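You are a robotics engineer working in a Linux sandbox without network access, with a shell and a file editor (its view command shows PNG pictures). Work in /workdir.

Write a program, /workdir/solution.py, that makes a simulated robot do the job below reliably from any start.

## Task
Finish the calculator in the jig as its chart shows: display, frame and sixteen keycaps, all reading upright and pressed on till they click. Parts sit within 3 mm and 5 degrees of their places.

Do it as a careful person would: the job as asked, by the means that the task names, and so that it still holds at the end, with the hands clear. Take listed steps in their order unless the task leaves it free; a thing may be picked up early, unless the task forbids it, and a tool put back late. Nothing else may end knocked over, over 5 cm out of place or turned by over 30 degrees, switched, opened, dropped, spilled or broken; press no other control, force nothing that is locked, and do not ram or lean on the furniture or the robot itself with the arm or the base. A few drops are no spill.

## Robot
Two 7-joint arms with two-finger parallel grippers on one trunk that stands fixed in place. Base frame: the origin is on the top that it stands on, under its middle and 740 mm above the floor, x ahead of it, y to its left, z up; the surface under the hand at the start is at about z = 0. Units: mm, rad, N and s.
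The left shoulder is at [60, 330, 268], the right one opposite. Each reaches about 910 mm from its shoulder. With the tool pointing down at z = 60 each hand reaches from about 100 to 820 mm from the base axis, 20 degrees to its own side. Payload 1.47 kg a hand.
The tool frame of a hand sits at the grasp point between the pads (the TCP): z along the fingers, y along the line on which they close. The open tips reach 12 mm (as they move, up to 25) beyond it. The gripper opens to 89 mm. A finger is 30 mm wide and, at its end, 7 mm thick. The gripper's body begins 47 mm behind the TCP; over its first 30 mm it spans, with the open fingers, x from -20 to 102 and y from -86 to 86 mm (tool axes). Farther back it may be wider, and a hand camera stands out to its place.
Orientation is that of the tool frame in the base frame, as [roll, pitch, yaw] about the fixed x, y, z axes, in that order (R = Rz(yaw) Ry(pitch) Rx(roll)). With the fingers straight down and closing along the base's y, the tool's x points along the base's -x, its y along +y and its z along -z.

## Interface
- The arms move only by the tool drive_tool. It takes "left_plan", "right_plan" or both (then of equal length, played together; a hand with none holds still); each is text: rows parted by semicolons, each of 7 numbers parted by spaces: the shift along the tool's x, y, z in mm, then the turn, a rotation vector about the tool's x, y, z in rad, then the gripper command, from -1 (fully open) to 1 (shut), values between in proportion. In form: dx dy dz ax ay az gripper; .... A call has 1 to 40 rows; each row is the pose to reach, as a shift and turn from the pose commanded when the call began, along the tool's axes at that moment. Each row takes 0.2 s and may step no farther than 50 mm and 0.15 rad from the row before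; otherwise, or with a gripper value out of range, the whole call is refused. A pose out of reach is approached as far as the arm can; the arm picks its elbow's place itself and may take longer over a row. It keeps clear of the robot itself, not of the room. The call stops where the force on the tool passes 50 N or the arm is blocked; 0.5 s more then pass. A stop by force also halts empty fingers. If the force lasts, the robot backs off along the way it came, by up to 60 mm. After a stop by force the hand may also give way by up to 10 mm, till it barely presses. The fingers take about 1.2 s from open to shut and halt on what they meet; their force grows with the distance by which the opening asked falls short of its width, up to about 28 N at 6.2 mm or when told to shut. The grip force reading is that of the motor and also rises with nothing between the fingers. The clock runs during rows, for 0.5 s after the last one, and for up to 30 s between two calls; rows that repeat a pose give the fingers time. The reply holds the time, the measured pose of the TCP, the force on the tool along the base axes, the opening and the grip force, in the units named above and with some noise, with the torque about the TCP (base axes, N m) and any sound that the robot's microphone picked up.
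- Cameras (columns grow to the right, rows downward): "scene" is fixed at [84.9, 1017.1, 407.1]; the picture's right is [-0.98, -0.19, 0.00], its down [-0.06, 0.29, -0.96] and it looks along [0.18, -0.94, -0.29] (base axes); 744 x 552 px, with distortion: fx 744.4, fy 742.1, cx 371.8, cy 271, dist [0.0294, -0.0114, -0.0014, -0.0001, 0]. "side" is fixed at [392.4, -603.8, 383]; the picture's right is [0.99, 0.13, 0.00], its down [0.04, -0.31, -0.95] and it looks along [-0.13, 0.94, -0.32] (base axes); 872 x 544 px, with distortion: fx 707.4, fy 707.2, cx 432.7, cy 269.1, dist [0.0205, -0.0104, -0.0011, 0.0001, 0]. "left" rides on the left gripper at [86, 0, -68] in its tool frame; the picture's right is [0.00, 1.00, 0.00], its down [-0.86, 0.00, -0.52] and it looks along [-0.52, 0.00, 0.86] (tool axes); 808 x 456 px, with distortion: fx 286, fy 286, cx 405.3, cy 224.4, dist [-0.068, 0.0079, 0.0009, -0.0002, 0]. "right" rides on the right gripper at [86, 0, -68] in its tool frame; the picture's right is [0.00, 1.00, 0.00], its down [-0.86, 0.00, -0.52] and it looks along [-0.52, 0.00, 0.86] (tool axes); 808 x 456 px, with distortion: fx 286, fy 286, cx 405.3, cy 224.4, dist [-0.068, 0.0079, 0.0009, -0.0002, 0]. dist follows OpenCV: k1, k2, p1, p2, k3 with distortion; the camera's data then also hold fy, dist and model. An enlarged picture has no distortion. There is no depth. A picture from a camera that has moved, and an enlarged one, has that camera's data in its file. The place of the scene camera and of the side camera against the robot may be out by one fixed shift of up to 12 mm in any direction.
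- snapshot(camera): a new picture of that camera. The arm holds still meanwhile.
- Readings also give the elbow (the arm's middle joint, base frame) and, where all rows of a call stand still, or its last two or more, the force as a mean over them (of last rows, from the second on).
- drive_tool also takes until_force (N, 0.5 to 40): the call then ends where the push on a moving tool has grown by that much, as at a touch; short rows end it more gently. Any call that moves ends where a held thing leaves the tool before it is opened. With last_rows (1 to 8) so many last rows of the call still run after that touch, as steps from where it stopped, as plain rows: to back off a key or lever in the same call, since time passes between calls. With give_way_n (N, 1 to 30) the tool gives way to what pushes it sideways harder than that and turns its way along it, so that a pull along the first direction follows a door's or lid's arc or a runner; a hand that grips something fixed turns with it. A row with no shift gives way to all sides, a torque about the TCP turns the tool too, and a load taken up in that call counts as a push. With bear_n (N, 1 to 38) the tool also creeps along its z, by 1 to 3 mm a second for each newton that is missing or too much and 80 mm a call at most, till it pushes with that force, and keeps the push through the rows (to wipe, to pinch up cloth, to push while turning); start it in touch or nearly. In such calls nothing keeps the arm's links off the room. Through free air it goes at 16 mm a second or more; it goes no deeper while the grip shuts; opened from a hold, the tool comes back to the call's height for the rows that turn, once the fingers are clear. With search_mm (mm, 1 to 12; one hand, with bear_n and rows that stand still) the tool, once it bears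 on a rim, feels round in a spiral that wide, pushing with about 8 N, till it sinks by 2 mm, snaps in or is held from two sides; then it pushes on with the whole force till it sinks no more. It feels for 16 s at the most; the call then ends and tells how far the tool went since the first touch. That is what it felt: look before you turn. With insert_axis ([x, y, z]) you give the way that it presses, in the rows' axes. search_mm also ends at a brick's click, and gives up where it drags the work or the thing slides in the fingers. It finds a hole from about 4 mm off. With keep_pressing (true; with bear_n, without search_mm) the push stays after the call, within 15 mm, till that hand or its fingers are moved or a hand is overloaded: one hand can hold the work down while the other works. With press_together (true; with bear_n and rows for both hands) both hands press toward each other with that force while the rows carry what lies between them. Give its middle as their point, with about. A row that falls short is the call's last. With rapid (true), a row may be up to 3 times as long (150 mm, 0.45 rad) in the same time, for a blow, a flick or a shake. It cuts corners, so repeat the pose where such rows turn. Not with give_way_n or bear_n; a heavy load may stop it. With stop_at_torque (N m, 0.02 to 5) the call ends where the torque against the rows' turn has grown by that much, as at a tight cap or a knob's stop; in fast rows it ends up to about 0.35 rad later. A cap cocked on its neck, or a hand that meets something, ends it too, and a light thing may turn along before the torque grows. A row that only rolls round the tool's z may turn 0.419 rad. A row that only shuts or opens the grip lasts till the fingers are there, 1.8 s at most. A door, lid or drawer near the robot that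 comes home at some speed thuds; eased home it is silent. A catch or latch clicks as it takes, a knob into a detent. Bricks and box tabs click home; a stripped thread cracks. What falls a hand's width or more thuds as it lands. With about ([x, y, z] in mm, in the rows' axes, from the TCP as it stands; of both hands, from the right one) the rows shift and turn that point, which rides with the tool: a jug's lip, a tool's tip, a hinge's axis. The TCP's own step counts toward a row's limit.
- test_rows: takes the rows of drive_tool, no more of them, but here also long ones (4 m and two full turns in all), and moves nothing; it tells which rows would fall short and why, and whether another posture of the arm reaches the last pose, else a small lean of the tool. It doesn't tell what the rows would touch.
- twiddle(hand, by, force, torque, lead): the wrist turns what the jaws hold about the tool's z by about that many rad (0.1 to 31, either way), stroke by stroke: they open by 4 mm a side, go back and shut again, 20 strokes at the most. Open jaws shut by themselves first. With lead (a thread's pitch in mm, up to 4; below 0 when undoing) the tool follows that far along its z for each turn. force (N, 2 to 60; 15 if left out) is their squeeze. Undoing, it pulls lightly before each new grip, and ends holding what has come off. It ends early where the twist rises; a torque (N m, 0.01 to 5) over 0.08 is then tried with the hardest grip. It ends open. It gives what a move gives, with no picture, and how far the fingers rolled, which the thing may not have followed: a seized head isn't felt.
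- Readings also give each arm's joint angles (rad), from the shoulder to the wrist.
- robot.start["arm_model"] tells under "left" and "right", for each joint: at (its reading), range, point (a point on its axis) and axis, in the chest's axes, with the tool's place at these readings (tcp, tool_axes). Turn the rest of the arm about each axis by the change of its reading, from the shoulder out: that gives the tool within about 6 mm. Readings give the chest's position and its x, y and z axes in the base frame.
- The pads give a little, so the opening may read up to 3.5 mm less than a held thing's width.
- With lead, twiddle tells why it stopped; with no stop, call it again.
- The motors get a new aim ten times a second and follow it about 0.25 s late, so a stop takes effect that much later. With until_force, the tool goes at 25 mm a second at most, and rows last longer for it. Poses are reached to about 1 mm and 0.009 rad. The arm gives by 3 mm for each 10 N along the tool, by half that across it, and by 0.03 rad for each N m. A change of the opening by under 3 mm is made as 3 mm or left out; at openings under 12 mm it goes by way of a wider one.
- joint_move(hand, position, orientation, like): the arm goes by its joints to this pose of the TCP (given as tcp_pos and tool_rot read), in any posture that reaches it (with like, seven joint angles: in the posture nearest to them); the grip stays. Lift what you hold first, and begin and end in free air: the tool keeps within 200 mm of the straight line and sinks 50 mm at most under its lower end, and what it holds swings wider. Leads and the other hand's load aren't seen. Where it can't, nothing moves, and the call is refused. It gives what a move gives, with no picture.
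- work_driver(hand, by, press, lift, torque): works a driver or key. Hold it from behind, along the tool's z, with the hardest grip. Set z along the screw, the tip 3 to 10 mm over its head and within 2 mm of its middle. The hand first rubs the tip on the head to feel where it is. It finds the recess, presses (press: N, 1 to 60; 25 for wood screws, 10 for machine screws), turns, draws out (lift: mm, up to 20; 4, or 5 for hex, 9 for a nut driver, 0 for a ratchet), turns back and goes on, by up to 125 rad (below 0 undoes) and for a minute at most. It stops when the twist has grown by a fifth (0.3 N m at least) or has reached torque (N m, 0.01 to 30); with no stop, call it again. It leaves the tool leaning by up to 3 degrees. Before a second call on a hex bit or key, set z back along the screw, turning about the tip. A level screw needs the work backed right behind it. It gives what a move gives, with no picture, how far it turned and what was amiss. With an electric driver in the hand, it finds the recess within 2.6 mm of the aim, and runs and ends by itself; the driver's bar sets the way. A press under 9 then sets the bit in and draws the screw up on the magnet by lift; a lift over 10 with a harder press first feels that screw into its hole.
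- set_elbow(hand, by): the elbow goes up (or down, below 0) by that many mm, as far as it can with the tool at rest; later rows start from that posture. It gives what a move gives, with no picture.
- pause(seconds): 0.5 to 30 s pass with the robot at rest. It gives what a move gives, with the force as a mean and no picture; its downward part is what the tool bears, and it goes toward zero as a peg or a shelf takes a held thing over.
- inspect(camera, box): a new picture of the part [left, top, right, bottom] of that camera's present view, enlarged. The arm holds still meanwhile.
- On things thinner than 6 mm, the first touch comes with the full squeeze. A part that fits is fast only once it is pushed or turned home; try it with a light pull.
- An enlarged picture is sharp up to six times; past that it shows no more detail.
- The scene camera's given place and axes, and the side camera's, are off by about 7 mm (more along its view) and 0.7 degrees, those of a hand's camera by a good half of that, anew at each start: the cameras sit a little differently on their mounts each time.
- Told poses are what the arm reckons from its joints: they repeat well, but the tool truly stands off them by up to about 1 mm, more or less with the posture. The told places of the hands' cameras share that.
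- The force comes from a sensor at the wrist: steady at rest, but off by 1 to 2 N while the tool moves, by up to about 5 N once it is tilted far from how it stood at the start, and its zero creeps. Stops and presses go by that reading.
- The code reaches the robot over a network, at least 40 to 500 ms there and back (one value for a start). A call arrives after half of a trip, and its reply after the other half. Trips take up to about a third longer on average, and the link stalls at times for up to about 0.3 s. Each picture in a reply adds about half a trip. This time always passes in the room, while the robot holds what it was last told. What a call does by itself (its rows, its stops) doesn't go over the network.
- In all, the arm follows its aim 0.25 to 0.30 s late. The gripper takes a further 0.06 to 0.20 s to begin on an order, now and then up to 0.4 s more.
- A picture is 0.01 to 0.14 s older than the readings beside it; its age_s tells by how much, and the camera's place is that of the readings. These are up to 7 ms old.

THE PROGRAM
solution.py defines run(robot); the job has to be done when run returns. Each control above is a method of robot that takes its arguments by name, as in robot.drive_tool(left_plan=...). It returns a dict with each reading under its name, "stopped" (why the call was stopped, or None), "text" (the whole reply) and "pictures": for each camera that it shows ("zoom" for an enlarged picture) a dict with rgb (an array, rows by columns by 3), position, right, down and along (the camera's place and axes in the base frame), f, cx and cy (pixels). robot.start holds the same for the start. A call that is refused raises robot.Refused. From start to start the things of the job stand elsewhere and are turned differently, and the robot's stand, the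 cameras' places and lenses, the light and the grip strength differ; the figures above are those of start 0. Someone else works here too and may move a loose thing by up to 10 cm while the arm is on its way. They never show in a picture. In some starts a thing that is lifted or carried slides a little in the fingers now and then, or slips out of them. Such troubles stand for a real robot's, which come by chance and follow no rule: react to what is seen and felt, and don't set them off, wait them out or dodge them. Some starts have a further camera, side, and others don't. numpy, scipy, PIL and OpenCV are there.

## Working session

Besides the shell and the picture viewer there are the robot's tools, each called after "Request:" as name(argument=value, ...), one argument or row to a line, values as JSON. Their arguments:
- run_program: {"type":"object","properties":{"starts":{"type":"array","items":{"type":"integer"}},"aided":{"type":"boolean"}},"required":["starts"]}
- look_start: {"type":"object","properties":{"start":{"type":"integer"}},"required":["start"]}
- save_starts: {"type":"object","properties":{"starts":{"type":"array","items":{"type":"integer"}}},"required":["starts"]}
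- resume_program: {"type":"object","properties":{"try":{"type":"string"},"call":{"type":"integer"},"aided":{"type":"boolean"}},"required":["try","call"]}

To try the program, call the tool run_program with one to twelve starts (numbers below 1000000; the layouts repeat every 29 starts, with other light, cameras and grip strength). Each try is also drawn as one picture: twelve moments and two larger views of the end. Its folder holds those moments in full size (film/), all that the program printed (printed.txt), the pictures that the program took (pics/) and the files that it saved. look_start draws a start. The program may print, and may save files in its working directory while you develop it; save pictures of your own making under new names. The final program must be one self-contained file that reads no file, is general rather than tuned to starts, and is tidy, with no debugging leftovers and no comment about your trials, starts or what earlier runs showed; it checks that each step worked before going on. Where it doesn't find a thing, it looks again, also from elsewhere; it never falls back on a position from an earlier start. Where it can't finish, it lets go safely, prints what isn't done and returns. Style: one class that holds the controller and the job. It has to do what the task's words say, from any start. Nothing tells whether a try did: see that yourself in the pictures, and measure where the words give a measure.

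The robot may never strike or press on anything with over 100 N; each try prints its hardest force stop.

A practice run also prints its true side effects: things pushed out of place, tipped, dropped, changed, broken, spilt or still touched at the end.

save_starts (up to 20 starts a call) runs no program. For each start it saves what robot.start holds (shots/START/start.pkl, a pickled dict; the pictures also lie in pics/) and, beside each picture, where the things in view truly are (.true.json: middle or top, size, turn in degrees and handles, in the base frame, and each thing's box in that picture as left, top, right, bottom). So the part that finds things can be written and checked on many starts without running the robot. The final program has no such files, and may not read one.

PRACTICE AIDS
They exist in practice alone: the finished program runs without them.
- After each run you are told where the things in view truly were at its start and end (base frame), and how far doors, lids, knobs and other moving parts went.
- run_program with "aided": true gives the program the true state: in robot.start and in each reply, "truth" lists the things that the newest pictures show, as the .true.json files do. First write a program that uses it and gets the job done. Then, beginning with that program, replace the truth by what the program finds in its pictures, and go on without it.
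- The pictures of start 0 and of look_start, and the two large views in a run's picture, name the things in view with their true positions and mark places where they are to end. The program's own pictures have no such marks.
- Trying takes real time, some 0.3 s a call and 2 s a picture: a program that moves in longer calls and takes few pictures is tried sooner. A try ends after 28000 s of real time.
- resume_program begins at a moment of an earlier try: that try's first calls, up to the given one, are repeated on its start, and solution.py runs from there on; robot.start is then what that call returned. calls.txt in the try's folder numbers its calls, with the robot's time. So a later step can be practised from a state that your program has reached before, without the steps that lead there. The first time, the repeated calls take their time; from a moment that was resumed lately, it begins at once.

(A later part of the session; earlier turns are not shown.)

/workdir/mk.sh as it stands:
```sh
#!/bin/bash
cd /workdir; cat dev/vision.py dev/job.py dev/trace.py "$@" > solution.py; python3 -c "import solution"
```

```bash
cd /workdir && cat dev/vision.py | head -500
```

```text
"""Finishes the calculator kit: display, frame and sixteen keycaps."""

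from functools import cache
from itertools import combinations, product
from types import SimpleNamespace

import cv2
import numpy as np
from scipy.ndimage import map_coordinates
from scipy.optimize import least_squares
from scipy.spatial import cKDTree
from scipy.spatial.transform import Rotation

PI = np.pi
UP = np.array([0.0, 0.0, 1.0])

# The kit. Board axes: origin under the keypad's middle, x toward the display, y to the left.
# A part's pose is that of the middle of its top face, with x the way its print reads up.
KEYPAD = "789/456x123-C0=+"
STEMS = np.array([[(1.5 - row) * 29, (1.5 - col) * 28, 27.8] for row in range(4) for col in range(4)])
SIZE = {"display": (32, 100, 11), "frame": (44, 112, 14), **dict.fromkeys(KEYPAD, (19, 19, 13))}
SEAT = {"display": (99.5, 0, 32), "frame": (99.5, 0, 35),
        **{key: (x, y, 38) for key, (x, y, _) in zip(KEYPAD, STEMS)}}
FRAME_SOLID = [((side * 19.5, 0, -7), (2.5, 56, 7)) for side in (-1, 1)] + [
    ((0, side * 53.5, -7), (22, 2.5, 7)) for side in (-1, 1)] + [
    ((side * 17.75, 0, -1), (4.25, 56, 1)) for side in (-1, 1)] + [
    ((0, side * 51, -1), (22, 5, 1)) for side in (-1, 1)]
JIG = ((-77, -81, -10), (141, 81, 22))
NEXT_BENCH = ((-110, -500, -10), (180, -292, 20))
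CHART_HALF_WIDTH = 214
CORNERS = np.array(list(product((-0.5, 0.5), repeat=3)))
EDGES = np.array([(a, b) for a in range(8) for b in range(a) if a ^ b in (1, 2, 4)])

# The print of each key: stroke width and strokes, as "right,up" in mm from its middle.
GLYPHS = {
    "7": (1.5, "-2.5,5.5 2.6,5.4 0.2,0.9 -0.7,-1.1 -0.9,-2.7"),
    "8": (1.4, "-1.2,1.5 -2.6,3.7 -1.7,5.4 0.7,5.7 2.3,4.3 1.2,1.7 -1.2,1.7 -2.7,-0.2 "
               "-2.2,-2.2 -0.2,-2.9 1.9,-2.2 2.5,-0.2 0.9,1.8"),
    "9": (1.5, "2.4,1.5 -1,0.7 -2.5,1.8 -2.5,4.6 -0.4,5.7 1.7,4.9 2.4,1 1.5,-2 -0.6,-2.8 -2.3,-1.9"),
    "/": (1.8, "-3.4,2.1 3,2.1 | -0.3,5.3 -0.3,5.1 | -0.3,-0.9 -0.2,-1.1"),
    "4": (1.4, "1.6,-2.8 1.6,5.6 0.5,5.3 -3.2,-0.6 3,-0.8"),
    "5": (1.5, "2.1,5.7 -2.1,5.6 -2.4,1.8 0.8,2.4 2.5,1 2.1,-1.9 -0.4,-2.9 -2.5,-1.6"),
    "6": (1.5, "-2.6,1.3 0.6,2.1 2.3,1 2.1,-1.8 0.1,-2.8 -1.9,-1.9 -2.7,1.5 -1.9,4.8 0.2,5.7 1.9,4.8"),
    "x": (1.7, "-2.7,4.7 2.7,-0.6 | 2.7,4.7 -2.7,-0.6"),
    "1": (1.6, "-2.2,4.5 0.4,5.6 0.3,-2.7 | -2.2,-2.7 2.7,-2.7"),
    "2": (1.5, "-2.5,4.3 -0.8,5.7 1.8,5.1 2.2,2.8 -2,-1.3 -2.7,-2.6 2.4,-2.7"),
    "3": (1.5, "-2.5,4.4 -0.6,5.7 1.9,5 2,2.8 -0.2,1.5 2.3,0.2 2.1,-2.1 -0.7,-2.8 -2.7,-1.4"),
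    "-": (2.3, "-2.5,1.4 2.6,1.4"),
    "C": (1.5, "3.1,3.9 1.3,5.1 -1.5,4.8 -3,3 -2.9,-0.4 -1.3,-2 1.4,-2.2 3.1,-0.9"),
    "0": (1.6, "-0.5,5.6 -2,4.7 -2.6,1.1 -1.9,-2 0,-2.8 1.7,-1.9 2.3,1.1 1.9,4.5 0.7,5.5"),
    "=": (1.4, "-2.4,3.9 2.4,3.9 | -2.4,0.6 2.4,0.6"),
    "+": (1.8, "-3,2 3,2 | 0,5.1 0,-1.1"),
}
BAR = (0.9, "-5.5,-6.42 5.5,-6.42")

# The robot: the axis of each arm, round posts as (axis, radius, height), and the bracket between them.
ARM_AXIS = {"left": np.array([60.0, 330.0]), "right": np.array([60.0, -330.0])}
POSTS = [(axis, radius, height) for axis in ARM_AXIS.values() for radius, height in ((64, 13), (52, 300))] + [
    (np.zeros(2), 58, 85)]
BRACKET = ((-130, -40, 70), (75, 40, 125))
# The left arm keeps its hand out of an upright capsule round its base: the lower sphere's middle and radius.
KEPT_CLEAR = ((77, 330, 51), 65)
MOST_TWIST = 2.95
MOST_TRIES = 90


def wrap(angle):
    return (angle + PI) % (2 * PI) - PI


def spin(x=0.0, y=0.0, z=0.0):
    """The rotation matrix of a rotation vector."""
    return cv2.Rodrigues(np.array([x, y, z], float))[0]


def rigid(position, rotation=np.eye(3)):
    pose = np.eye(4)
    pose[:3, :3], pose[:3, 3] = rotation, position
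    return pose


def level(x, y, z, yaw=0.0):
    return rigid((x, y, z), spin(z=yaw))


def offset(change):
    """The pose of a shift and a rotation vector."""
    return rigid(change[:3], spin(*change[3:]))


def change_of(pose):
    return np.r_[pose[:3, 3], Rotation.from_matrix(pose[:3, :3]).as_rotvec()]


def between(start, goal, step):
    """Poses on the straight way to the goal, none farther from the last than step mm or a row's turn."""
    change = change_of(np.linalg.inv(start) @ goal)
    rows = int(max(np.linalg.norm(change[:3]) / step, np.linalg.norm(change[3:]) / 0.13)) + 1
    return [start @ offset(change * row / rows) for row in range(1, rows + 1)]


def carry(pose, points):
    return np.asarray(points, float) @ pose[:3, :3].T + pose[:3, 3]


def yaw_of(pose):
    return np.arctan2(pose[1, 0], pose[0, 0])


def camera_view(picture, mount, balance):
    """A picture with its camera's data, corrected for the camera's seat and colour cast."""
    axes = np.stack([picture["right"], picture["down"], picture["along"]], 1)
    return SimpleNamespace(
        rgb=cv2.GaussianBlur((picture["rgb"] * balance).astype(np.float32), (0, 0), 0.7),
        pose=rigid(picture["position"], axes) @ offset(mount),
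        focal=np.array([picture["f"], picture.get("fy", picture["f"])]),
        centre=np.array([picture["cx"], picture["cy"]]), dist=picture.get("dist"))


def project(view, points):
    seen = (points - view.pose[:3, 3]) @ view.pose[:3, :3]
    flat = seen[..., :2] / np.maximum(seen[..., 2:], 1.0)
    if view.dist is not None:
        k1, k2, p1, p2, k3 = view.dist
        x, y = flat[..., 0], flat[..., 1]
        r = x * x + y * y
        flat = np.stack([x * k + 2 * p1 * x * y + p2 * (r + 2 * x * x),
                         y * k + p1 * (r + 2 * y * y) + 2 * p2 * x * y], -1)
    return view.centre + view.focal * flat


def colours(view, points):
    """The picture's colours at a grid or list of points; black outside the picture."""
    pixels = project(view, points).astype(np.float32)
    rgb = cv2.remap(view.rgb, pixels.reshape(len(points), -1, 2), None, cv2.INTER_LINEAR)
    return rgb.reshape(points.shape)


def grey(rgb):
    return (rgb[..., 0] + rgb[..., 1] + rgb[..., 2]) / 765


def red(rgb):
    r, g, b = rgb[..., 0], rgb[..., 1], rgb[..., 2]
    return np.clip((r - np.maximum(g, b) - 2 * np.maximum(g - b, 0)) / (r + 20), 0, 1)


def teal(rgb):
    r, g, b = rgb[..., 0], rgb[..., 1], rgb[..., 2]
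    return np.clip((np.minimum(g, b) - r - 0.5 * np.maximum(abs(g - b) - 0.15 * g, 0)) / (g + 4), 0.08, 0.3)


def plane(low, high, step, z=0.0):
    x, y = np.meshgrid(*(np.arange(a, b + step / 2, step) for a, b in zip(low, high)), indexing="ij")
    return np.stack([x, y, np.full_like(x, z)], -1)


def pattern(points, values, tone, levelled=True):
    """What a tone is to read at points of a part, up to brightness, contrast and, if levelled, even shading."""
    flat = points.reshape(-1, 3)
    shading = np.linalg.qr(np.c_[np.ones(len(flat)), flat[:, :2 * levelled]])[0]
    made = SimpleNamespace(points=points, tone=tone, shading=shading)
    made.values = normalised(made, values)
    return made


def normalised(pat, values):
    values = values.ravel() - pat.shading @ (pat.shading.T @ values.ravel())
    return values / np.sqrt(values @ values + 1e-5 * len(values))


def edges(values, faint):
    """A grid's fine detail at even contrast, which shade and glare hardly change."""
    detail = values - cv2.GaussianBlur(values, (0, 0), 4)
    return detail / np.sqrt(cv2.GaussianBlur(detail * detail, (0, 0), 6) + faint ** 2)


def print_edges(rgb):
    return edges(grey(rgb), 0.035)


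def screen_edges(rgb):
    return edges(grey(rgb) + (rgb[..., 1] - rgb[..., 2]) / 128, 0.03)


def soft(inside, blur):
    return 0.5 + 0.5 * np.tanh(inside / (2 * blur))


def patch(points, x_range, half_y, blur):
    x, y = points[..., 0], points[..., 1]
    return soft(np.minimum(np.minimum(x - x_range[0], x_range[1] - x), half_y - abs(y)), blur)


def ink(points, width, strokes):
    spots = np.stack([-points[..., 1], points[..., 0]], -1)
    away = np.full(points.shape[:-1], np.inf)
    for stroke in strokes.split("|"):
        corners = np.array([corner.split(",") for corner in stroke.split()], float)
        for a, b in zip(corners, corners[1:]):
            along = np.clip((spots - a) @ (b - a) / ((b - a) @ (b - a)), 0, 1)
            away = np.minimum(away, np.linalg.norm(spots - a - along[..., None] * (b - a), axis=-1))
    return soft(width / 2 - away, 0.22)


def shadow(points, solid, eye, blur):
    """Which points of a grid lie in the outline of a solid made of boxes, seen from eye."""
    rays = points - eye + 1e-6
    hit = np.zeros(points.shape[:-1], bool)
    for middle, half in solid:
        a, b = (np.subtract(middle, half) - eye) / rays, (np.add(middle, half) - eye) / rays
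        hit |= np.minimum(a, b).max(-1) < np.maximum(a, b).min(-1)
    return cv2.GaussianBlur(hit.astype(float), (0, 0), blur)


def make_patterns():
    face = plane((-8, -8), (8, 8), 0.4)
    made = {key: pattern(face, (-1 if key.isdigit() else 1) * (ink(face, *GLYPHS[key]) + ink(face, *BAR)), grey)
            for key in KEYPAD}
    made["socket"] = pattern(face, -patch(face, (-3, 3), 3, 0.3), grey)
    strip = plane((-2.2, -8.4), (2.2, 8.4), 0.2)
    made["bar"] = pattern(strip, ink(strip - (6.42, 0, 0), *BAR), grey)
    face = plane((-14.7, -48.3), (14.7, 48.3), 0.7)
    screen = patch(face, (-7.7, 11.5), 44, 0.3) + 0.4 * patch(face, (-12.2, -8.3), 9, 0.3)
    made["display"] = pattern(face, screen, grey)
    made["screen"] = pattern(face, edges(0.4 * screen, 0.03), screen_edges)
    face = plane((-28, -62), (28, 62), 1.0)
    made["frame"] = pattern(face, shadow(face, FRAME_SOLID, 1e4 * UP, 2), teal)
    face = plane((-58, -56), (58, 56), 1.0)
    away = np.linalg.norm(face[:, :, None, :2] - STEMS[:, :2], axis=-1).min(-1)
    made["keypad"] = pattern(face, soft(3.5 - away, 0.8), red)
    face = plane((-5, -250), (5, 250), 1.0)
    made["chart"] = pattern(face, patch(face, (0, 50), CHART_HALF_WIDTH, 0.8), grey, False)
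    return made


PATTERNS = make_patterns()
SIDES = np.array([plane((-0.48, -0.48), (0.48, 0.48), 0.04, side) for side in (-0.5, 0.5)])


def looks_of(name, view, pose):
    """The pattern of a part at about this pose; the frame's is its outline from this camera."""
    if name != "frame":
        return PATTERNS["screen" if name == "display" else name]
    eye = carry(np.linalg.inv(pose), view.pose[:3, 3])
    face = plane((-35, -70), (35, 70), 0.35)
    inside = shadow(face, FRAME_SOLID, eye, 1.2)
    near = abs(cv2.GaussianBlur(inside, (0, 0), 7) - 0.5) < 0.42
    return pattern(face[::2, ::2][near[::2, ::2]], inside[::2, ::2][near[::2, ::2]], teal)


def likeness(name, view, pose):
    """The pattern of a part's top as this picture shows it."""
    x, y, _ = SIZE[name]
    step, tone = (0.2, print_edges) if name in KEYPAD else (0.4, screen_edges)
    face = plane((1.5 - x / 2, 1.5 - y / 2), (x / 2 - 1.5, y / 2 - 1.5), step)
    return pattern(face, tone(colours(view, carry(pose, face))), tone)


def reading(view, pat, pose):
    return normalised(pat, pat.tone(colours(view, carry(pose, pat.points))))


def match(view, pat, pose):
    return reading(view, pat, pose) @ pat.values


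def fit(view, pat, pose, free=(0, 1, 5)):
    """Refines a pose along the free ones of its own shifts and turns; gives the match and the pose."""
    axes, points = np.eye(6)[list(free)], pat.points.reshape(-1, 3)[::37]
    still, *moved = (project(view, carry(pose @ offset(axis / 1000), points)).ravel() for axis in (np.zeros(6), *axes))
    mixes, sizes, _ = np.linalg.svd(moved - still, full_matrices=False)
    steps = 0.2 * np.linalg.norm(moved[0] - still) * (mixes / sizes).T @ axes
    for _ in range(25):
        here = reading(view, pat, pose)
        slopes = np.stack([reading(view, pat, pose @ offset(step)) - reading(view, pat, pose @ offset(-step))
                           for step in steps], 1) / 2
        change = np.linalg.lstsq(slopes, pat.values / max(here @ pat.values, 0.4) - here, rcond=None)[0]
        pose = pose @ offset(change / max(1.0, abs(change).max() / 6) @ steps)
        if abs(change).max() < 0.1:
            break
    return match(view, pat, pose), pose


def scan(view, pat, low, high, z, yaws, step, least, either_sign=False):
    """Level poses within a rectangle at height z where a pattern shows, the best first."""
    points = pat.points.reshape(-1, 3)
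    reach = int(np.ceil(np.linalg.norm(points, axis=1).max() / step))
    grid = plane(np.subtract(low, reach * step), np.add(high, reach * step), step, z)
    image = pat.tone(colours(view, grid)).astype(np.float32)
    best, best_yaw = np.zeros((2, *image.shape), np.float32)
    for yaw in yaws:
        cells = tuple(np.rint(points @ spin(z=yaw).T / step).astype(int)[:, :2].T + reach)
        kernel, weight = np.zeros((2, 2 * reach + 1, 2 * reach + 1), np.float32)
        np.add.at(kernel, cells, pat.values / np.sqrt(len(pat.values)))
        np.add.at(weight, cells, 1 / len(pat.values))
        spread = cv2.filter2D(image * image, -1, weight) - cv2.filter2D(image, -1, weight) ** 2
        score = cv2.filter2D(image, -1, kernel) / np.sqrt(np.maximum(spread, 0) + 2e-4)
        score = abs(score) if either_sign else score
        best_yaw[score > best] = yaw
        best = np.maximum(best, score)
    best, best_yaw, grid = (array[reach:-reach, reach:-reach] for array in (best, best_yaw, grid))
    peaks = (best > least) & (best == cv2.dilate(best, np.ones((reach | 1, reach | 1), np.uint8)))
    order = np.argsort(-best[peaks])
    return [level(*spot, yaw) for spot, yaw in zip(grid[peaks][order], best_yaw[peaks][order])]


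def read_keys(view, low, high):
    """The poses of the keys that lie print up on the table within a rectangle, by name."""
    prints = np.array([PATTERNS[key].values for key in KEYPAD])
    found = []
    for bar in scan(view, PATTERNS["bar"], low, high, SIZE["0"][2], np.arange(0, PI, PI / 24), 0.6, 0.5, True):
        for pose in (bar @ level(6.42, 0, 0), bar @ level(-6.42, 0, 0, PI)):
            for least in (0.5, 0.7):
                scores = prints @ reading(view, PATTERNS["0"], pose)
                if scores.max() < least:
                    break
                key = KEYPAD[scores.argmax()]
                score, pose = fit(view, PATTERNS[key], pose)
            else:
                found.append((score, key, pose))
    keys = {}
    for score, key, pose in sorted(found, key=lambda entry: -entry[0]):
        apart = all(np.linalg.norm(pose[:2, 3] - other[:2, 3]) > 15 for other in keys.values())
        if score > 0.8 and apart and key not in keys:
            keys[key] = pose
    return keys


def label_contrast(view, pose):
    """How much lettering shows where the display has its label, under the screen."""
    return abs(np.diff(grey(colours(view, carry(pose, plane((-12, -9), (-8.5, 9), 0.25)))), axis=1)).mean()


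def read_long_part(view, name, low, high):
    """The pose of the display or the frame, by name, if it lies on the table within a rectangle."""
    best, found = 0.76, {}
    for rough in scan(view, PATTERNS[name], low, high, SIZE[name][2], np.arange(0, PI, PI / 36), 1.5, 0.4)[:4]:
        pat = looks_of(name, view, rough)
        pose = max((rough @ level(x, y, 0) for x in range(-8, 9, 2) for y in range(-8, 9, 2)),
                   key=lambda moved: match(view, pat, moved))
        for _ in range(2):
            score, pose = fit(view, looks_of(name, view, pose), pose)
        if name == "display":
            pose = max((pose, pose @ level(3.8, 0, 0, PI)), key=lambda turned: label_contrast(view, turned))
            score, pose = fit(view, looks_of(name, view, pose), pose)
        if score > best:
            best, found = score, {name: pose}
    return found


def read_parts(view, name, low, high):
    return read_keys(view, low, high) if name in KEYPAD else read_long_part(view, name, low, high)


def stem_spot(view, point):
    """Where the red stem near this point stands by the picture, or None."""
    for _ in range(3):
        grid = plane(point[:2] - 7, point[:2] + 7, 0.25, point[2])
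        weight = np.clip((red(colours(view, grid)) - 0.2) / 0.2, 0, 1)
        if not 15 < weight.sum() / 16 < 90:
            return None
        point = (grid * weight[..., None]).sum((0, 1)) / weight.sum()
    return point


def edge_map(view, blur):
    """At each pixel the edge's direction as a complex number of twice its angle, and up to 1 long."""
    image = np.sqrt(np.maximum(view.rgb, 0))
    slope = cv2.Sobel(image, cv2.CV_32F, 1, 0) + 1j * cv2.Sobel(image, cv2.CV_32F, 0, 1)
    turns = (slope ** 2).sum(-1) / ((abs(slope) ** 2).sum(-1) + 3)
    both = cv2.GaussianBlur(np.dstack([turns.real, turns.imag]).astype(np.float32), (0, 0), blur)
    both[[0, -1]] = both[:, [0, -1]] = 0
    return both.view(np.complex64)[..., 0]


def outline_match(views, maps, size, middles, turns):
    """How well the visible edges of boxes with these middles and rotations lie on edges in the views."""
    corners = middles[:, None] + (CORNERS * (np.array(size) - 0.4)) @ turns.transpose(0, 2, 1)
    along = np.linspace(0.12, 0.88, 6, dtype=np.float32)
    total = 0
    for view, edge in zip(views, maps):
        eye = np.einsum("nj,njk->nk", view.pose[:3, 3] - middles, turns) / size
        shown = (eye[:, None] * CORNERS[EDGES].sum(1)).max(-1) > 0.5
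        pixels = project(view, corners).astype(np.float32).view(np.complex64)[..., 0]
        start, run = pixels[:, EDGES[:, 0]], pixels[:, EDGES[:, 1]] - pixels[:, EDGES[:, 0]]
        spots = start[..., None] + run[..., None] * along + (0.5 + 0.5j)
        found = edge[np.clip(spots.imag.astype(int), 0, edge.shape[0] - 1),
                     np.clip(spots.real.astype(int), 0, edge.shape[1] - 1)].mean(-1)
        length = abs(run) + 1e-3
        total = total - (shown * (found * run.conj() ** 2).real / length).sum(1) / (shown * length).sum(1)
    return total / len(views)


def key_colour(name, rgb):
    r, g, b = np.moveaxis(rgb, -1, 0)
    if name.isdigit():
        light = rgb.min(-1)
        return light / np.percentile(light, 99)
    return np.clip(2 * (r - b if name == "C" else b - r) / (r + b + 20), 0, 1) * (g > 0.3 * r)


def scale_at(view, point):
    """Pixels to the mm."""
    return view.focal[0] / np.linalg.norm(point - view.pose[:3, 3])


def colour_match(views, name, spots):
    """How much a key's colour shows around each spot in all the views."""
    total = 0
    for view in views:
        scale = scale_at(view, spots.mean(0))
        tone = cv2.dilate(key_colour(name, view.rgb).astype(np.float32), np.ones((int(2 * scale) | 1,) * 2))
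        total = total + map_coordinates(cv2.GaussianBlur(tone, (0, 0), 3.5 * scale), project(view, spots).T[::-1], order=0)
    return total / len(views)


def rough_boxes(views, name, spots, rng, count=40000):
    """Many guesses at a fallen part's middle and rotation, near those spots where its looks show."""
    if name in KEYPAD:
        best = spots[np.argsort(-colour_match(views, name, spots))[:600]]
        return rng.choice(best, count) + rng.normal(0, 1, (count, 3)), Rotation.random(count, rng).as_matrix()
    seen = [pose @ level(0, 0, -SIZE[name][2] / 2) for view in views for z in (14, 28, 42) for pose in scan(
        view, PATTERNS[name], spots.min(0)[:2], spots.max(0)[:2], z, np.arange(0, PI, PI / 30), 2.5, 0.25)[:2]]
    poses = rng.choice(np.array(seen + [rigid(spots.mean(0))]), count)
    leans = Rotation.from_rotvec(rng.normal(0, (0.17, 0.2, 0.06), (count, 3))).as_matrix()
    return poses[:, :3, 3] + rng.normal(0, 3.5, (count, 3)), poses[:, :3, :3] @ leans


def find_box(views, name, spots, others):
    """The match and the middle's pose of the box of a part's size that fits the views best, apart from the others."""
    size, rng = SIZE[name], np.random.default_rng(0)
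    taken = cKDTree(np.vstack([others, 1e4 * UP]))
    middles, turns = rough_boxes(views, name, spots[taken.query(spots)[0] > 11], rng)
    levers = np.maximum(np.roll(size, 1), np.roll(size, 2)) / 2

    def rated(middles, turns):
        return outline_match(views, maps, size, middles, turns) * (taken.query(middles)[0] > 11)

    for blur, kept, tries, rounds in ((1.6, 500, 8, 10), (0.9, 120, 12, 10), (0.4, 30, 24, 14)):
        maps = [edge_map(view, blur * scale_at(view, spots.mean(0))) for view in views]
        scores = rated(middles, turns)
        best = np.argsort(-scores)[:kept]
        scores, middles, turns = scores[best], middles[best], turns[best]
        for stride in np.geomspace(blur, blur / 3, rounds):
            shifts, swings = rng.normal(0, stride, (2, kept * tries, 3))
            moved = np.repeat(middles, tries, 0) + shifts
            turned = np.repeat(turns, tries, 0) @ Rotation.from_rotvec(swings / levers).as_matrix()
            new = rated(moved, turned)
            pick = new.reshape(kept, tries).argmax(1) + tries * np.arange(kept)
            better = new[pick] > scores
            scores[better], middles[better], turns[better] = (array[pick[better]] for array in (new, moved, turned))
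    return scores.max(), rigid(middles[scores.argmax()], turns[scores.argmax()])


def face_match(views, pat, pose):
    """The best match of a pattern on a face among the views that see the face."""
    best = 0.0
    for view in views:
        eye = carry(np.linalg.inv(pose), view.pose[:3, 3])
        if eye[2] > 0.15 * np.linalg.norm(eye):
            shifts = plane((-1.6, -1.6), (1.6, 1.6), 0.8).reshape(-1, 3)
            best = max(best, *(match(view, pat, pose @ rigid(shift)) for shift in shifts))
    return best


def top_of(views, name, box):
    """The pose of a found box's top face; a key's is the face with the print, across from its socket."""
    rise, over = level(0, 0, SIZE[name][2] / 2), rigid((0, 0, 0), spin(x=PI))
    faces = [box @ rise, box @ over @ rise]
    if name not in KEYPAD:
        return max(faces, key=lambda face: face[2, 3])
    printed = [max(face_match(views, PATTERNS[name], face @ level(0, 0, 0, quarter * PI / 2)) for quarter in range(4))
               - face_match(views, PATTERNS["socket"], face) for face in faces]
    return faces[np.argmax(printed)]


def tool_pose(position, heading, pitch=0.0):
    """Fingers down with the camera toward heading; a positive pitch raises the camera."""
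    return rigid(position, spin(z=heading) @ np.diag([1.0, -1.0, -1.0]) @ spin(y=pitch))


def tip_reach(opening):
    return np.sqrt(55 ** 2 - (opening / 2 - 9) ** 2) - 30


def box_points(low, high, spacing):
    """Points over the surface of a box."""
    axes = [np.linspace(a, b, int(np.ceil((b - a) / spacing)) + 1) for a, b in zip(low, high)]
    points = np.stack(np.meshgrid(*axes), -1).reshape(-1, 3)
    return points[((points == low) | (points == high)).any(1)]


@cache
def finger_points(opening):
    inner, tip = opening / 2, tip_reach(opening)
    finger = np.vstack([box_points((-15, inner, tip - 11), (15, inner + 7, tip), 4),
                        box_points((-15, inner, -15), (15, inner + 13, tip - 11), 10),
                        box_points((-18, inner, -45), (18, inner + 28, -15), 20)])
```

```bash
cd /workdir && sed -n 305,400p dev/job.py; sed -n 500,590p dev/vision.py
```

```text
        name = grasp.name
        planned = self.loose.pop(name)
        spot, reach = planned[:2, 3], 32 if name in KEYPAD else 15
        if name in KEYPAD:
            view = self.close_view(plane(spot - 40, spot + 40, 10, 13))
        else:
            view = self.close_view(carry(planned, part_points(name)), 30)
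        self.note(read_parts(view, name, spot - reach, spot + reach))
        if name not in self.loose:
            return False
        if name == "frame" and self.loose[name][:3, 0] @ planned[:3, 0] < 0:
            self.loose[name] = self.loose[name] @ level(0, 0, 0, PI)
        pose = self.loose[name]
        grasp.looks = None if name == "frame" else likeness(name, view, pose)
        change = change_of(np.linalg.inv(planned) @ pose)
        return (np.linalg.norm(change[:3]) < 6 and np.linalg.norm(change[3:]) < 0.1
                and self.room_for(grasp, pose, self.obstacles(name)) > 0)

    def look_at_grip(self, grasp, pose):
        """Measures the gripped part while it still lies on the table; tells whether it is as planned."""
        view = self.close_view(carry(pose, part_points(grasp.name)), 22)
        pat = grasp.looks or looks_of(grasp.name, view, pose)
        shifts = plane((-3, -1.8), (3, 1.8), 0.6).reshape(-1, 3) @ spin(z=yaw_of(view.tool)).T
        pose = max((rigid(shift) @ pose for shift in shifts), key=lambda tried: match(view, pat, tried))
        score, pose = fit(view, pat, pose)
        grasp.pose = np.linalg.inv(view.tool) @ pose
        grasp.looks = grasp.looks and likeness(grasp.name, view, pose)
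        grasp.score = score
        return score > 0.7

    def look_at_held(self, view):
        """Measures how far the held part has slid or swung between the pads; tells whether it shows there."""
        grasp = self.held
        tool, middle, swing = view.tool, grasp.pose[:3, 3], 3 + int(abs(grasp.pose[1, 1]) > 0.7)
        pat = grasp.looks or looks_of(grasp.name, view, tool @ grasp.pose)
        for least, depths, tilts in ((0.78, (0,), (0,)), (0.7, (-4, 0, 4, 8), np.arange(-0.45, 0.46, 0.15))):
            tries = [tool @ rigid(middle + (slide, 0, depth), spin(y=tilt)) @ rigid(-middle) @ grasp.pose
                     for slide in np.arange(-12, 12.1, 0.6) for depth in depths for tilt in tilts]
            pose = max(tries, key=lambda tried: match(view, pat, tried))
            for _ in range(2):
                score, pose = fit(view, grasp.looks or looks_of(grasp.name, view, pose), pose, (0, 1, 2, swing))
            grasp.score = score
            if score > least:
                grasp.pose = np.linalg.inv(tool) @ pose
                return True
        return False

    def take_aim(self):
        """From above the seat: the tool's pose that has the held part home, or None if it or the stems are unseen."""
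        name = self.held.name
        stems = carry(self.board, STEMS[[KEYPAD.index(name)] if name in KEYPAD else range(4)])
        view = self.close_view(np.vstack([carry(self.tool() @ self.held.pose, part_points(name)), stems]), 26)
        shifts = [spot - stem for stem in stems if (spot := stem_spot(view, stem)) is not None]
        self.shifts = shifts
        if not (self.look_at_held(view) and shifts):
            return None
        return rigid(np.median(shifts, axis=0)) @ self.seat(name) @ np.linalg.inv(self.held.pose)

    def seen_in_place(self):
        """The fitted parts that show at their seats, print upright, from one side or another."""
        seen = set()
        for twist in (1.6, 0, -1.6):
            if len(seen) < len(self.seated) and self.travel(
                    tool_pose(carry(self.board, (30, 0, 190)), self.bearing(self.board[:3, 3]) + twist)):
                view = self.close_view(carry(self.board, box_points(*JIG, 50)), 12)
                for name in set(self.seated) - seen:
                    seat = self.seat(name)
                    score, pose = fit(view, looks_of(name, view, seat), seat)
                    change = change_of(np.linalg.inv(seat) @ pose)
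                    print("   check", twist, name, round(score, 2), change.round(2)[[0, 1, 5]])
                    if score > 0.6 and np.linalg.norm(change[:3]) < 3 and abs(change[5]) < np.radians(5):
                        seen.add(name)
        return seen

    # Planning

    def seat(self, name):
        return self.board @ level(*SEAT[name])

    def obstacles(self, without):
        leaning = self.chart @ rigid((0, 0, 0), spin(y=PI / 6))
        return [block(np.eye(4), *BRACKET),
                block(leaning, (-5, -CHART_HALF_WIDTH - 10, -20), (200, CHART_HALF_WIDTH + 10, 320)),
                block(self.board, *JIG),
                block(self.board, (-52, -50, 0), (52, 50, 25)),
                block(self.board, *NEXT_BENCH),
                *(block(self.board @ rigid(stem), (-3, -3, -5), (3, 3, 3)) for stem in STEMS),
                *(part_block(name, pose) for name, pose in self.loose.items() if name != without),
                *(part_block(name, self.seat(name)) for name in self.seated)]

    def room_for(self, grasp, part_pose, blocks):
        """The hand's least clearance at a part, open and shut, and on its last stretch from open ground."""
        tool = part_pose @ np.linalg.inv(grasp.pose)
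        points = hand_points(round(grasp.opening))
        there = carry(tool, np.vstack([points, finger_points(round(grasp.width))]))
        if abs(self.twist(tool)) > MOST_TWIST or there[:, 2].min() < 1:
                        box_points((-18, inner, -45), (18, inner + 28, -15), 20)])
    return np.vstack([finger, finger * (1, -1, 1)])


@cache
def hand_points(opening):
    """The surface of the gripper, its camera and the wrist, in the tool's axes."""
    links = 55 + 0.35 * opening
    return np.vstack([finger_points(opening),
                      box_points((-20, -links, -75), (20, links, -45), 22),
                      box_points((-27, -52, -85), (27, 52, -45), 22),
                      box_points((-55, -52, -280), (40, 52, -85), 33),
                      box_points((66, -20, -90), (104, 20, -47), 20),
                      box_points((40, -15, -150), (80, 15, -90), 30)])


def block(pose, low, high):
    """An obstacle: a box between two corners in the axes of a pose."""
    return np.linalg.inv(pose @ rigid(np.add(low, high) / 2)), np.subtract(high, low) / 2


def part_block(name, pose):
    x, y, z = SIZE[name]
    return block(pose, (-x / 2, -y / 2, -z), (x / 2, y / 2, 0))


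def part_points(name, spacing=10):
    x, y, z = SIZE[name]
    return box_points((-x / 2, -y / 2, -z), (x / 2, y / 2, 0), spacing)


def middle_of(name, pose):
    return carry(pose, (0, 0, -SIZE[name][2] / 2))


def lies_flat(name, pose):
    return pose[2, 2] > 0.99 and abs(pose[2, 3] - SIZE[name][2]) < 2.5


def upper_face(name, pose, eased):
    """In a part's own axes, the pose of its face that looks most nearly up, with a share of its tilt taken off."""
    turns = [spin(x=quarter * PI / 2) for quarter in range(4)] + [spin(y=PI / 2), spin(y=-PI / 2)]
    turn = max(turns, key=lambda rotation: pose[2, :3] @ rotation[:, 2])
    turn, height = spin(*eased * np.cross(turn[:, 2], pose[2, :3])) @ turn, abs(turn[:, 2]) @ SIZE[name]
    return rigid((turn[:, 2] * height - UP * SIZE[name][2]) / 2, turn)


def make_grasp(name, face, turn, pitch, slide, bite, gap):
    """A part's pose in the tool when taken over a face at this turn, lean, shift along the pads and depth."""
    tips = face @ level(0, 0, -bite, turn) @ tool_pose((slide, 0, 0), 0, pitch)
    width = abs(tips[:3, 1]) @ SIZE[name]
    return SimpleNamespace(name=name, width=width, opening=width + gap, looks=None,
                           pose=np.linalg.inv(tips @ rigid((0, 0, -tip_reach(width)))))


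def pad_area(grasp):
    """How much of the part's sides the pads cover: the lesser of the two areas."""
    size, axis = SIZE[grasp.name], abs(grasp.pose[1, :3]).argmax()
    sides = np.roll(SIDES, axis + 1, -1) - UP / 2
    x, _, z = np.moveaxis(carry(grasp.pose, sides * size), -1, 0)
    return ((abs(x) < 15) & (z < tip_reach(grasp.width))).mean((1, 2)).min() * np.prod(size) / size[axis]


def release_lean(grasp):
    """The hand's pitch that brings a held part nearest to upright, and the tilt that is left."""
    x, _, z = grasp.pose[:3, 2]
    pitch = np.clip(np.arctan2(x, -z), -0.65, 0.9)
    return pitch, np.arccos(np.clip(x * np.sin(pitch) - z * np.cos(pitch), -1, 1))


def backed_off(tool, rise=35):
    return tool @ rigid((0, 0, rise / tool[2, 2]))


def clearance(points, blocks):
    """The least distance from the points to the blocks and to the robot itself; below 0 inside."""
    least = np.linalg.norm(np.minimum(points - KEPT_CLEAR[0], (np.inf, np.inf, 0)), axis=1).min() - KEPT_CLEAR[1]
    for inverse, half in blocks:
        out = abs(inverse[:3, :3] @ points.T + inverse[:3, 3:]) - half[:, None]
        least = min(least, (np.linalg.norm(np.maximum(out, 0), axis=0) + np.minimum(out.max(0), 0)).min())
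    for axis, radius, height in POSTS:
        out = np.maximum(np.linalg.norm(points[:, :2] - axis, axis=1) - radius, points[:, 2] - height)
        least = min(least, out.min())
    return least
```

```bash
cd /workdir && cat dev/trace.py; cat ev.sh lg.sh; ./mk.sh; ls
```

```text
import time as _t, functools as _f, traceback as _tb
np.set_printoptions(suppress=True, linewidth=200)
def _fmt(v):
    if isinstance(v,np.ndarray) and v.shape==(4,4): return '<%s h%.2f p%.2f>'%(v[:3,3].round(1),yaw_of(v),np.arcsin(v[2,0]))
    if isinstance(v,SimpleNamespace) and hasattr(v,'opening'): return 'G(%s w%.1f %s r%s)'%(v.name,v.width,v.pose[:3,3].round(2),'%.2f/%.1f'%(v.pose[0,2],np.degrees(wrap(4*yaw_of(v.pose))/4)))
    if isinstance(v,np.ndarray): return str(v.round(1))
    if isinstance(v,dict): return str({k:round(float(x[0]),2) for k,x in v.items()})
    if isinstance(v,float): return '%.1f'%v
    return str(v)[:80]
_T0=_t.time(); _N=[0]
def _hook(name,after=None):
    f=getattr(Assembler,name,None)
    if f is None: return
    @_f.wraps(f)
    def g(self,*a,**k):
        r=f(self,*a,**k)
        print('%5.0f %4.0f'%(self.state['time_s'],_t.time()-_T0),name,*[_fmt(x) for x in a if not (isinstance(x,SimpleNamespace) and hasattr(x,'rgb'))],'->',_fmt(r),after(self) if after else '')
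        return r
    setattr(Assembler,name,g)
for _n in 'comes_free install plan_direct plan_rescue plan_release pick set_aside survey press_home press_on_top'.split(): _hook(_n)
_NAMES=dict(zip(KEYPAD,'seven eight nine divide four five six times one two three minus clear zero equals plus'.split()),display='display module',frame='display frame')
_TR=[None]
_cp=Assembler.close_view
def _cpp(self,*a,**k):
    rob=self.robot
    class P:
        def inspect(s,**k): o=rob.inspect(**k); _TR[0]=o.get('truth'); return o
    self.robot=P()
    try: return _cp(self,*a,**k)
    finally: self.robot=rob
Assembler.close_view=_cpp
def _true(s,held=None):
    held=held or s.held
    if not _TR[0] or not held: return ''
    for t in _TR[0]:
        if t['name'].startswith(_NAMES[held.name]):
            c=carry(np.linalg.inv(s.tool()),t['centre']); e=carry(held.pose,(0,0,-SIZE[held.name][2]/2))
            return 'true %s err %s %s'%(c.round(1),(e-c).round(1),'tilt %s'%t.get('tilt'))
    return ''
_hook('look_at_held',lambda s:'%s %.3f %s'%(_fmt(s.held),getattr(s.held,'score',0),_true(s)))
_lg=Assembler.look_at_grip
def _lgg(self,g,p):
    r=_lg(self,g,p); print('%5.0f      grip'%self.state['time_s'],r,_fmt(g),'%.3f'%g.score,_true(self,g)); return r
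Assembler.look_at_grip=_lgg
_hook('take_aim',lambda s:np.round(s.shifts,1)[...,:2].tolist() if s.shifts else 'NO STEM')
_hook('move_elbow',lambda s:np.round(s.state['left_joint angles'],2)[2])
def _tt(name):
    for t in _TR[0] or []:
        if t['name'].startswith(_NAMES[name]): return 'true %s tilt %s'%(t['centre'],t.get('tilt'))
    return ''
_la=Assembler.look_all_round
def _laa(s,name,spot):
    _la(s,name,spot); p=s.loose.get(name)
    print('%5.0f %4.0f all_round'%(s.state['time_s'],_t.time()-_T0),name,spot.round(),'->',None if p is None else (middle_of(name,p).round(1),'tilt %.0f'%np.degrees(np.arccos(min(1,p[2,2])))),_tt(name))
Assembler.look_all_round=_laa
_fb=find_box
def find_box(views,name,spots,others):
    r=_fb(views,name,spots,others); print('           box',name,round(r[0],2),r[1][:3,3].round(1)); return r
_hook('calibrate',lambda s:(s.board[:2,3].round(2),round(yaw_of(s.board),4),s.mount.round(3)))
_hook('find_chart',lambda s:((np.linalg.inv(s.board)@s.chart)[:2,3].round(1),round(yaw_of(s.chart),3)))
_hook('bear_down',lambda s:(s.tool()[:3,3].round(1),s.clicks))
_drive=Assembler.drive
def _d(self,ch,**o):
    if _t.time()-_T0>1500: raise SystemError('dev time limit')
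    r=_drive(self,ch,**o); h=self.hand
    ex=[l for l in self.state['text'].split('\n') if not l.startswith(('left','right','chest','time_s'))]
    if self.state['stopped']: print('%5.0f      STOPPED'%self.state['time_s'],_fmt(self.tool()),self.state['stopped'][:110])
    print('%5.0f      ..drive'%self.state['time_s'],len(ch),o or '',_fmt(self.tool()),'F',self.state[h+'_ft_force'],'w',self.state[h+'_width'],'q',np.round(self.state[h+'_joint angles'],1),'elb',self.state[h+'_elbow'][2],ex or '')
    return r
Assembler.drive=_d
_cf=Assembler.can_follow
def _c(self,poses):
    rob=self.robot; out=[]
    class P:
        def test_rows(s,**k): o=rob.test_rows(**k); out.append(o['text']); return o
    self.robot=P()
    try: r=_cf(self,poses)
    finally: self.robot=rob
    if not r: print('           ..test',_fmt(poses[-1]),out[0].replace('\n',' ')[:260])
    return r
Assembler.can_follow=_c
_run=run
def run(robot):
    import sys,builtins
    log=open('log.txt','w'); pr=builtins.print
    def p2(*a,**k): pr(*a,file=log,flush=True)
    builtins.print=p2
    try: _run(robot)
    except Exception: print(_tb.format_exc()); raise
#!/bin/bash
# ev.sh start... : only the unusual events
for s in "$@"; do d=$(ls -d /workdir/runs/*_start$s | tail -1); echo "== $d"
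python3 - $d/log.txt <<'P'
import sys,re
L=[l.rstrip() for l in open(sys.argv[1]) if '..drive' not in l and '..test' not in l]
blk=[];n=0
def show(x): print(re.sub(r'array|np.float64|stopped in |\(left hand\)|-> None(?= \()|G(?=\()| true \[[^\]]*\] err','',re.sub(r'\s+',' ',x))[:150])
chk={}
for l in L:
    if 'check' in l:
        w=l.split(); chk[w[2]]=(float(w[3]),l); continue
    blk.append(l)
    if ' survey -1' in l and n==0:
        n=1; [show(x) for x in blk[2:-1]]; blk=[]
    elif ' install ' in l:
        t='\n'.join(blk); odd=re.search('False|STOPPED|rescue|None$|move_elbow -|NO STEM|round|survey|set_aside|search|on_top',t,re.M) and not ('frame' in l and t.count('False')==1 and len(blk)<12 and 'STOPPED' not in t)
        if odd: [show(x) for x in blk if not re.search(r'plan_direct.*G\(.*r-?0.00|pick.*-> True|press_home -> True|grip True|look_at_held -> True|plan_release -> <|take_aim -> <.*p-?0.0|set_aside|move_elbow 300|STOPPED.*as much as was asked',x)]
        blk=[]
if chk: print('worst check',min(chk.values())[1])
for x in blk: show(x)
P
done
#!/bin/bash
# lg.sh run [all]
d=$(ls -d /workdir/runs/*_start$1 | tail -1); echo $d
if [ -n "$2" ]; then cut -c1-${3:-260} $d/log.txt; else grep -v -E '\.\.(drive|test)' $d/log.txt | cut -c1-330; fi
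ba1.npy
ba1.py
base.py
cal.py
dev
ev.sh
lg.sh
meas.py
mk.sh
mont.py
ov.py
ov2.py
pics
pl.sh
probe1.py
probe2.py
probe3.py
probe4.py
probe5.py
probe6.py
prof.py
runs
sheet.py
shots
solution.py
start0
vt.py
```

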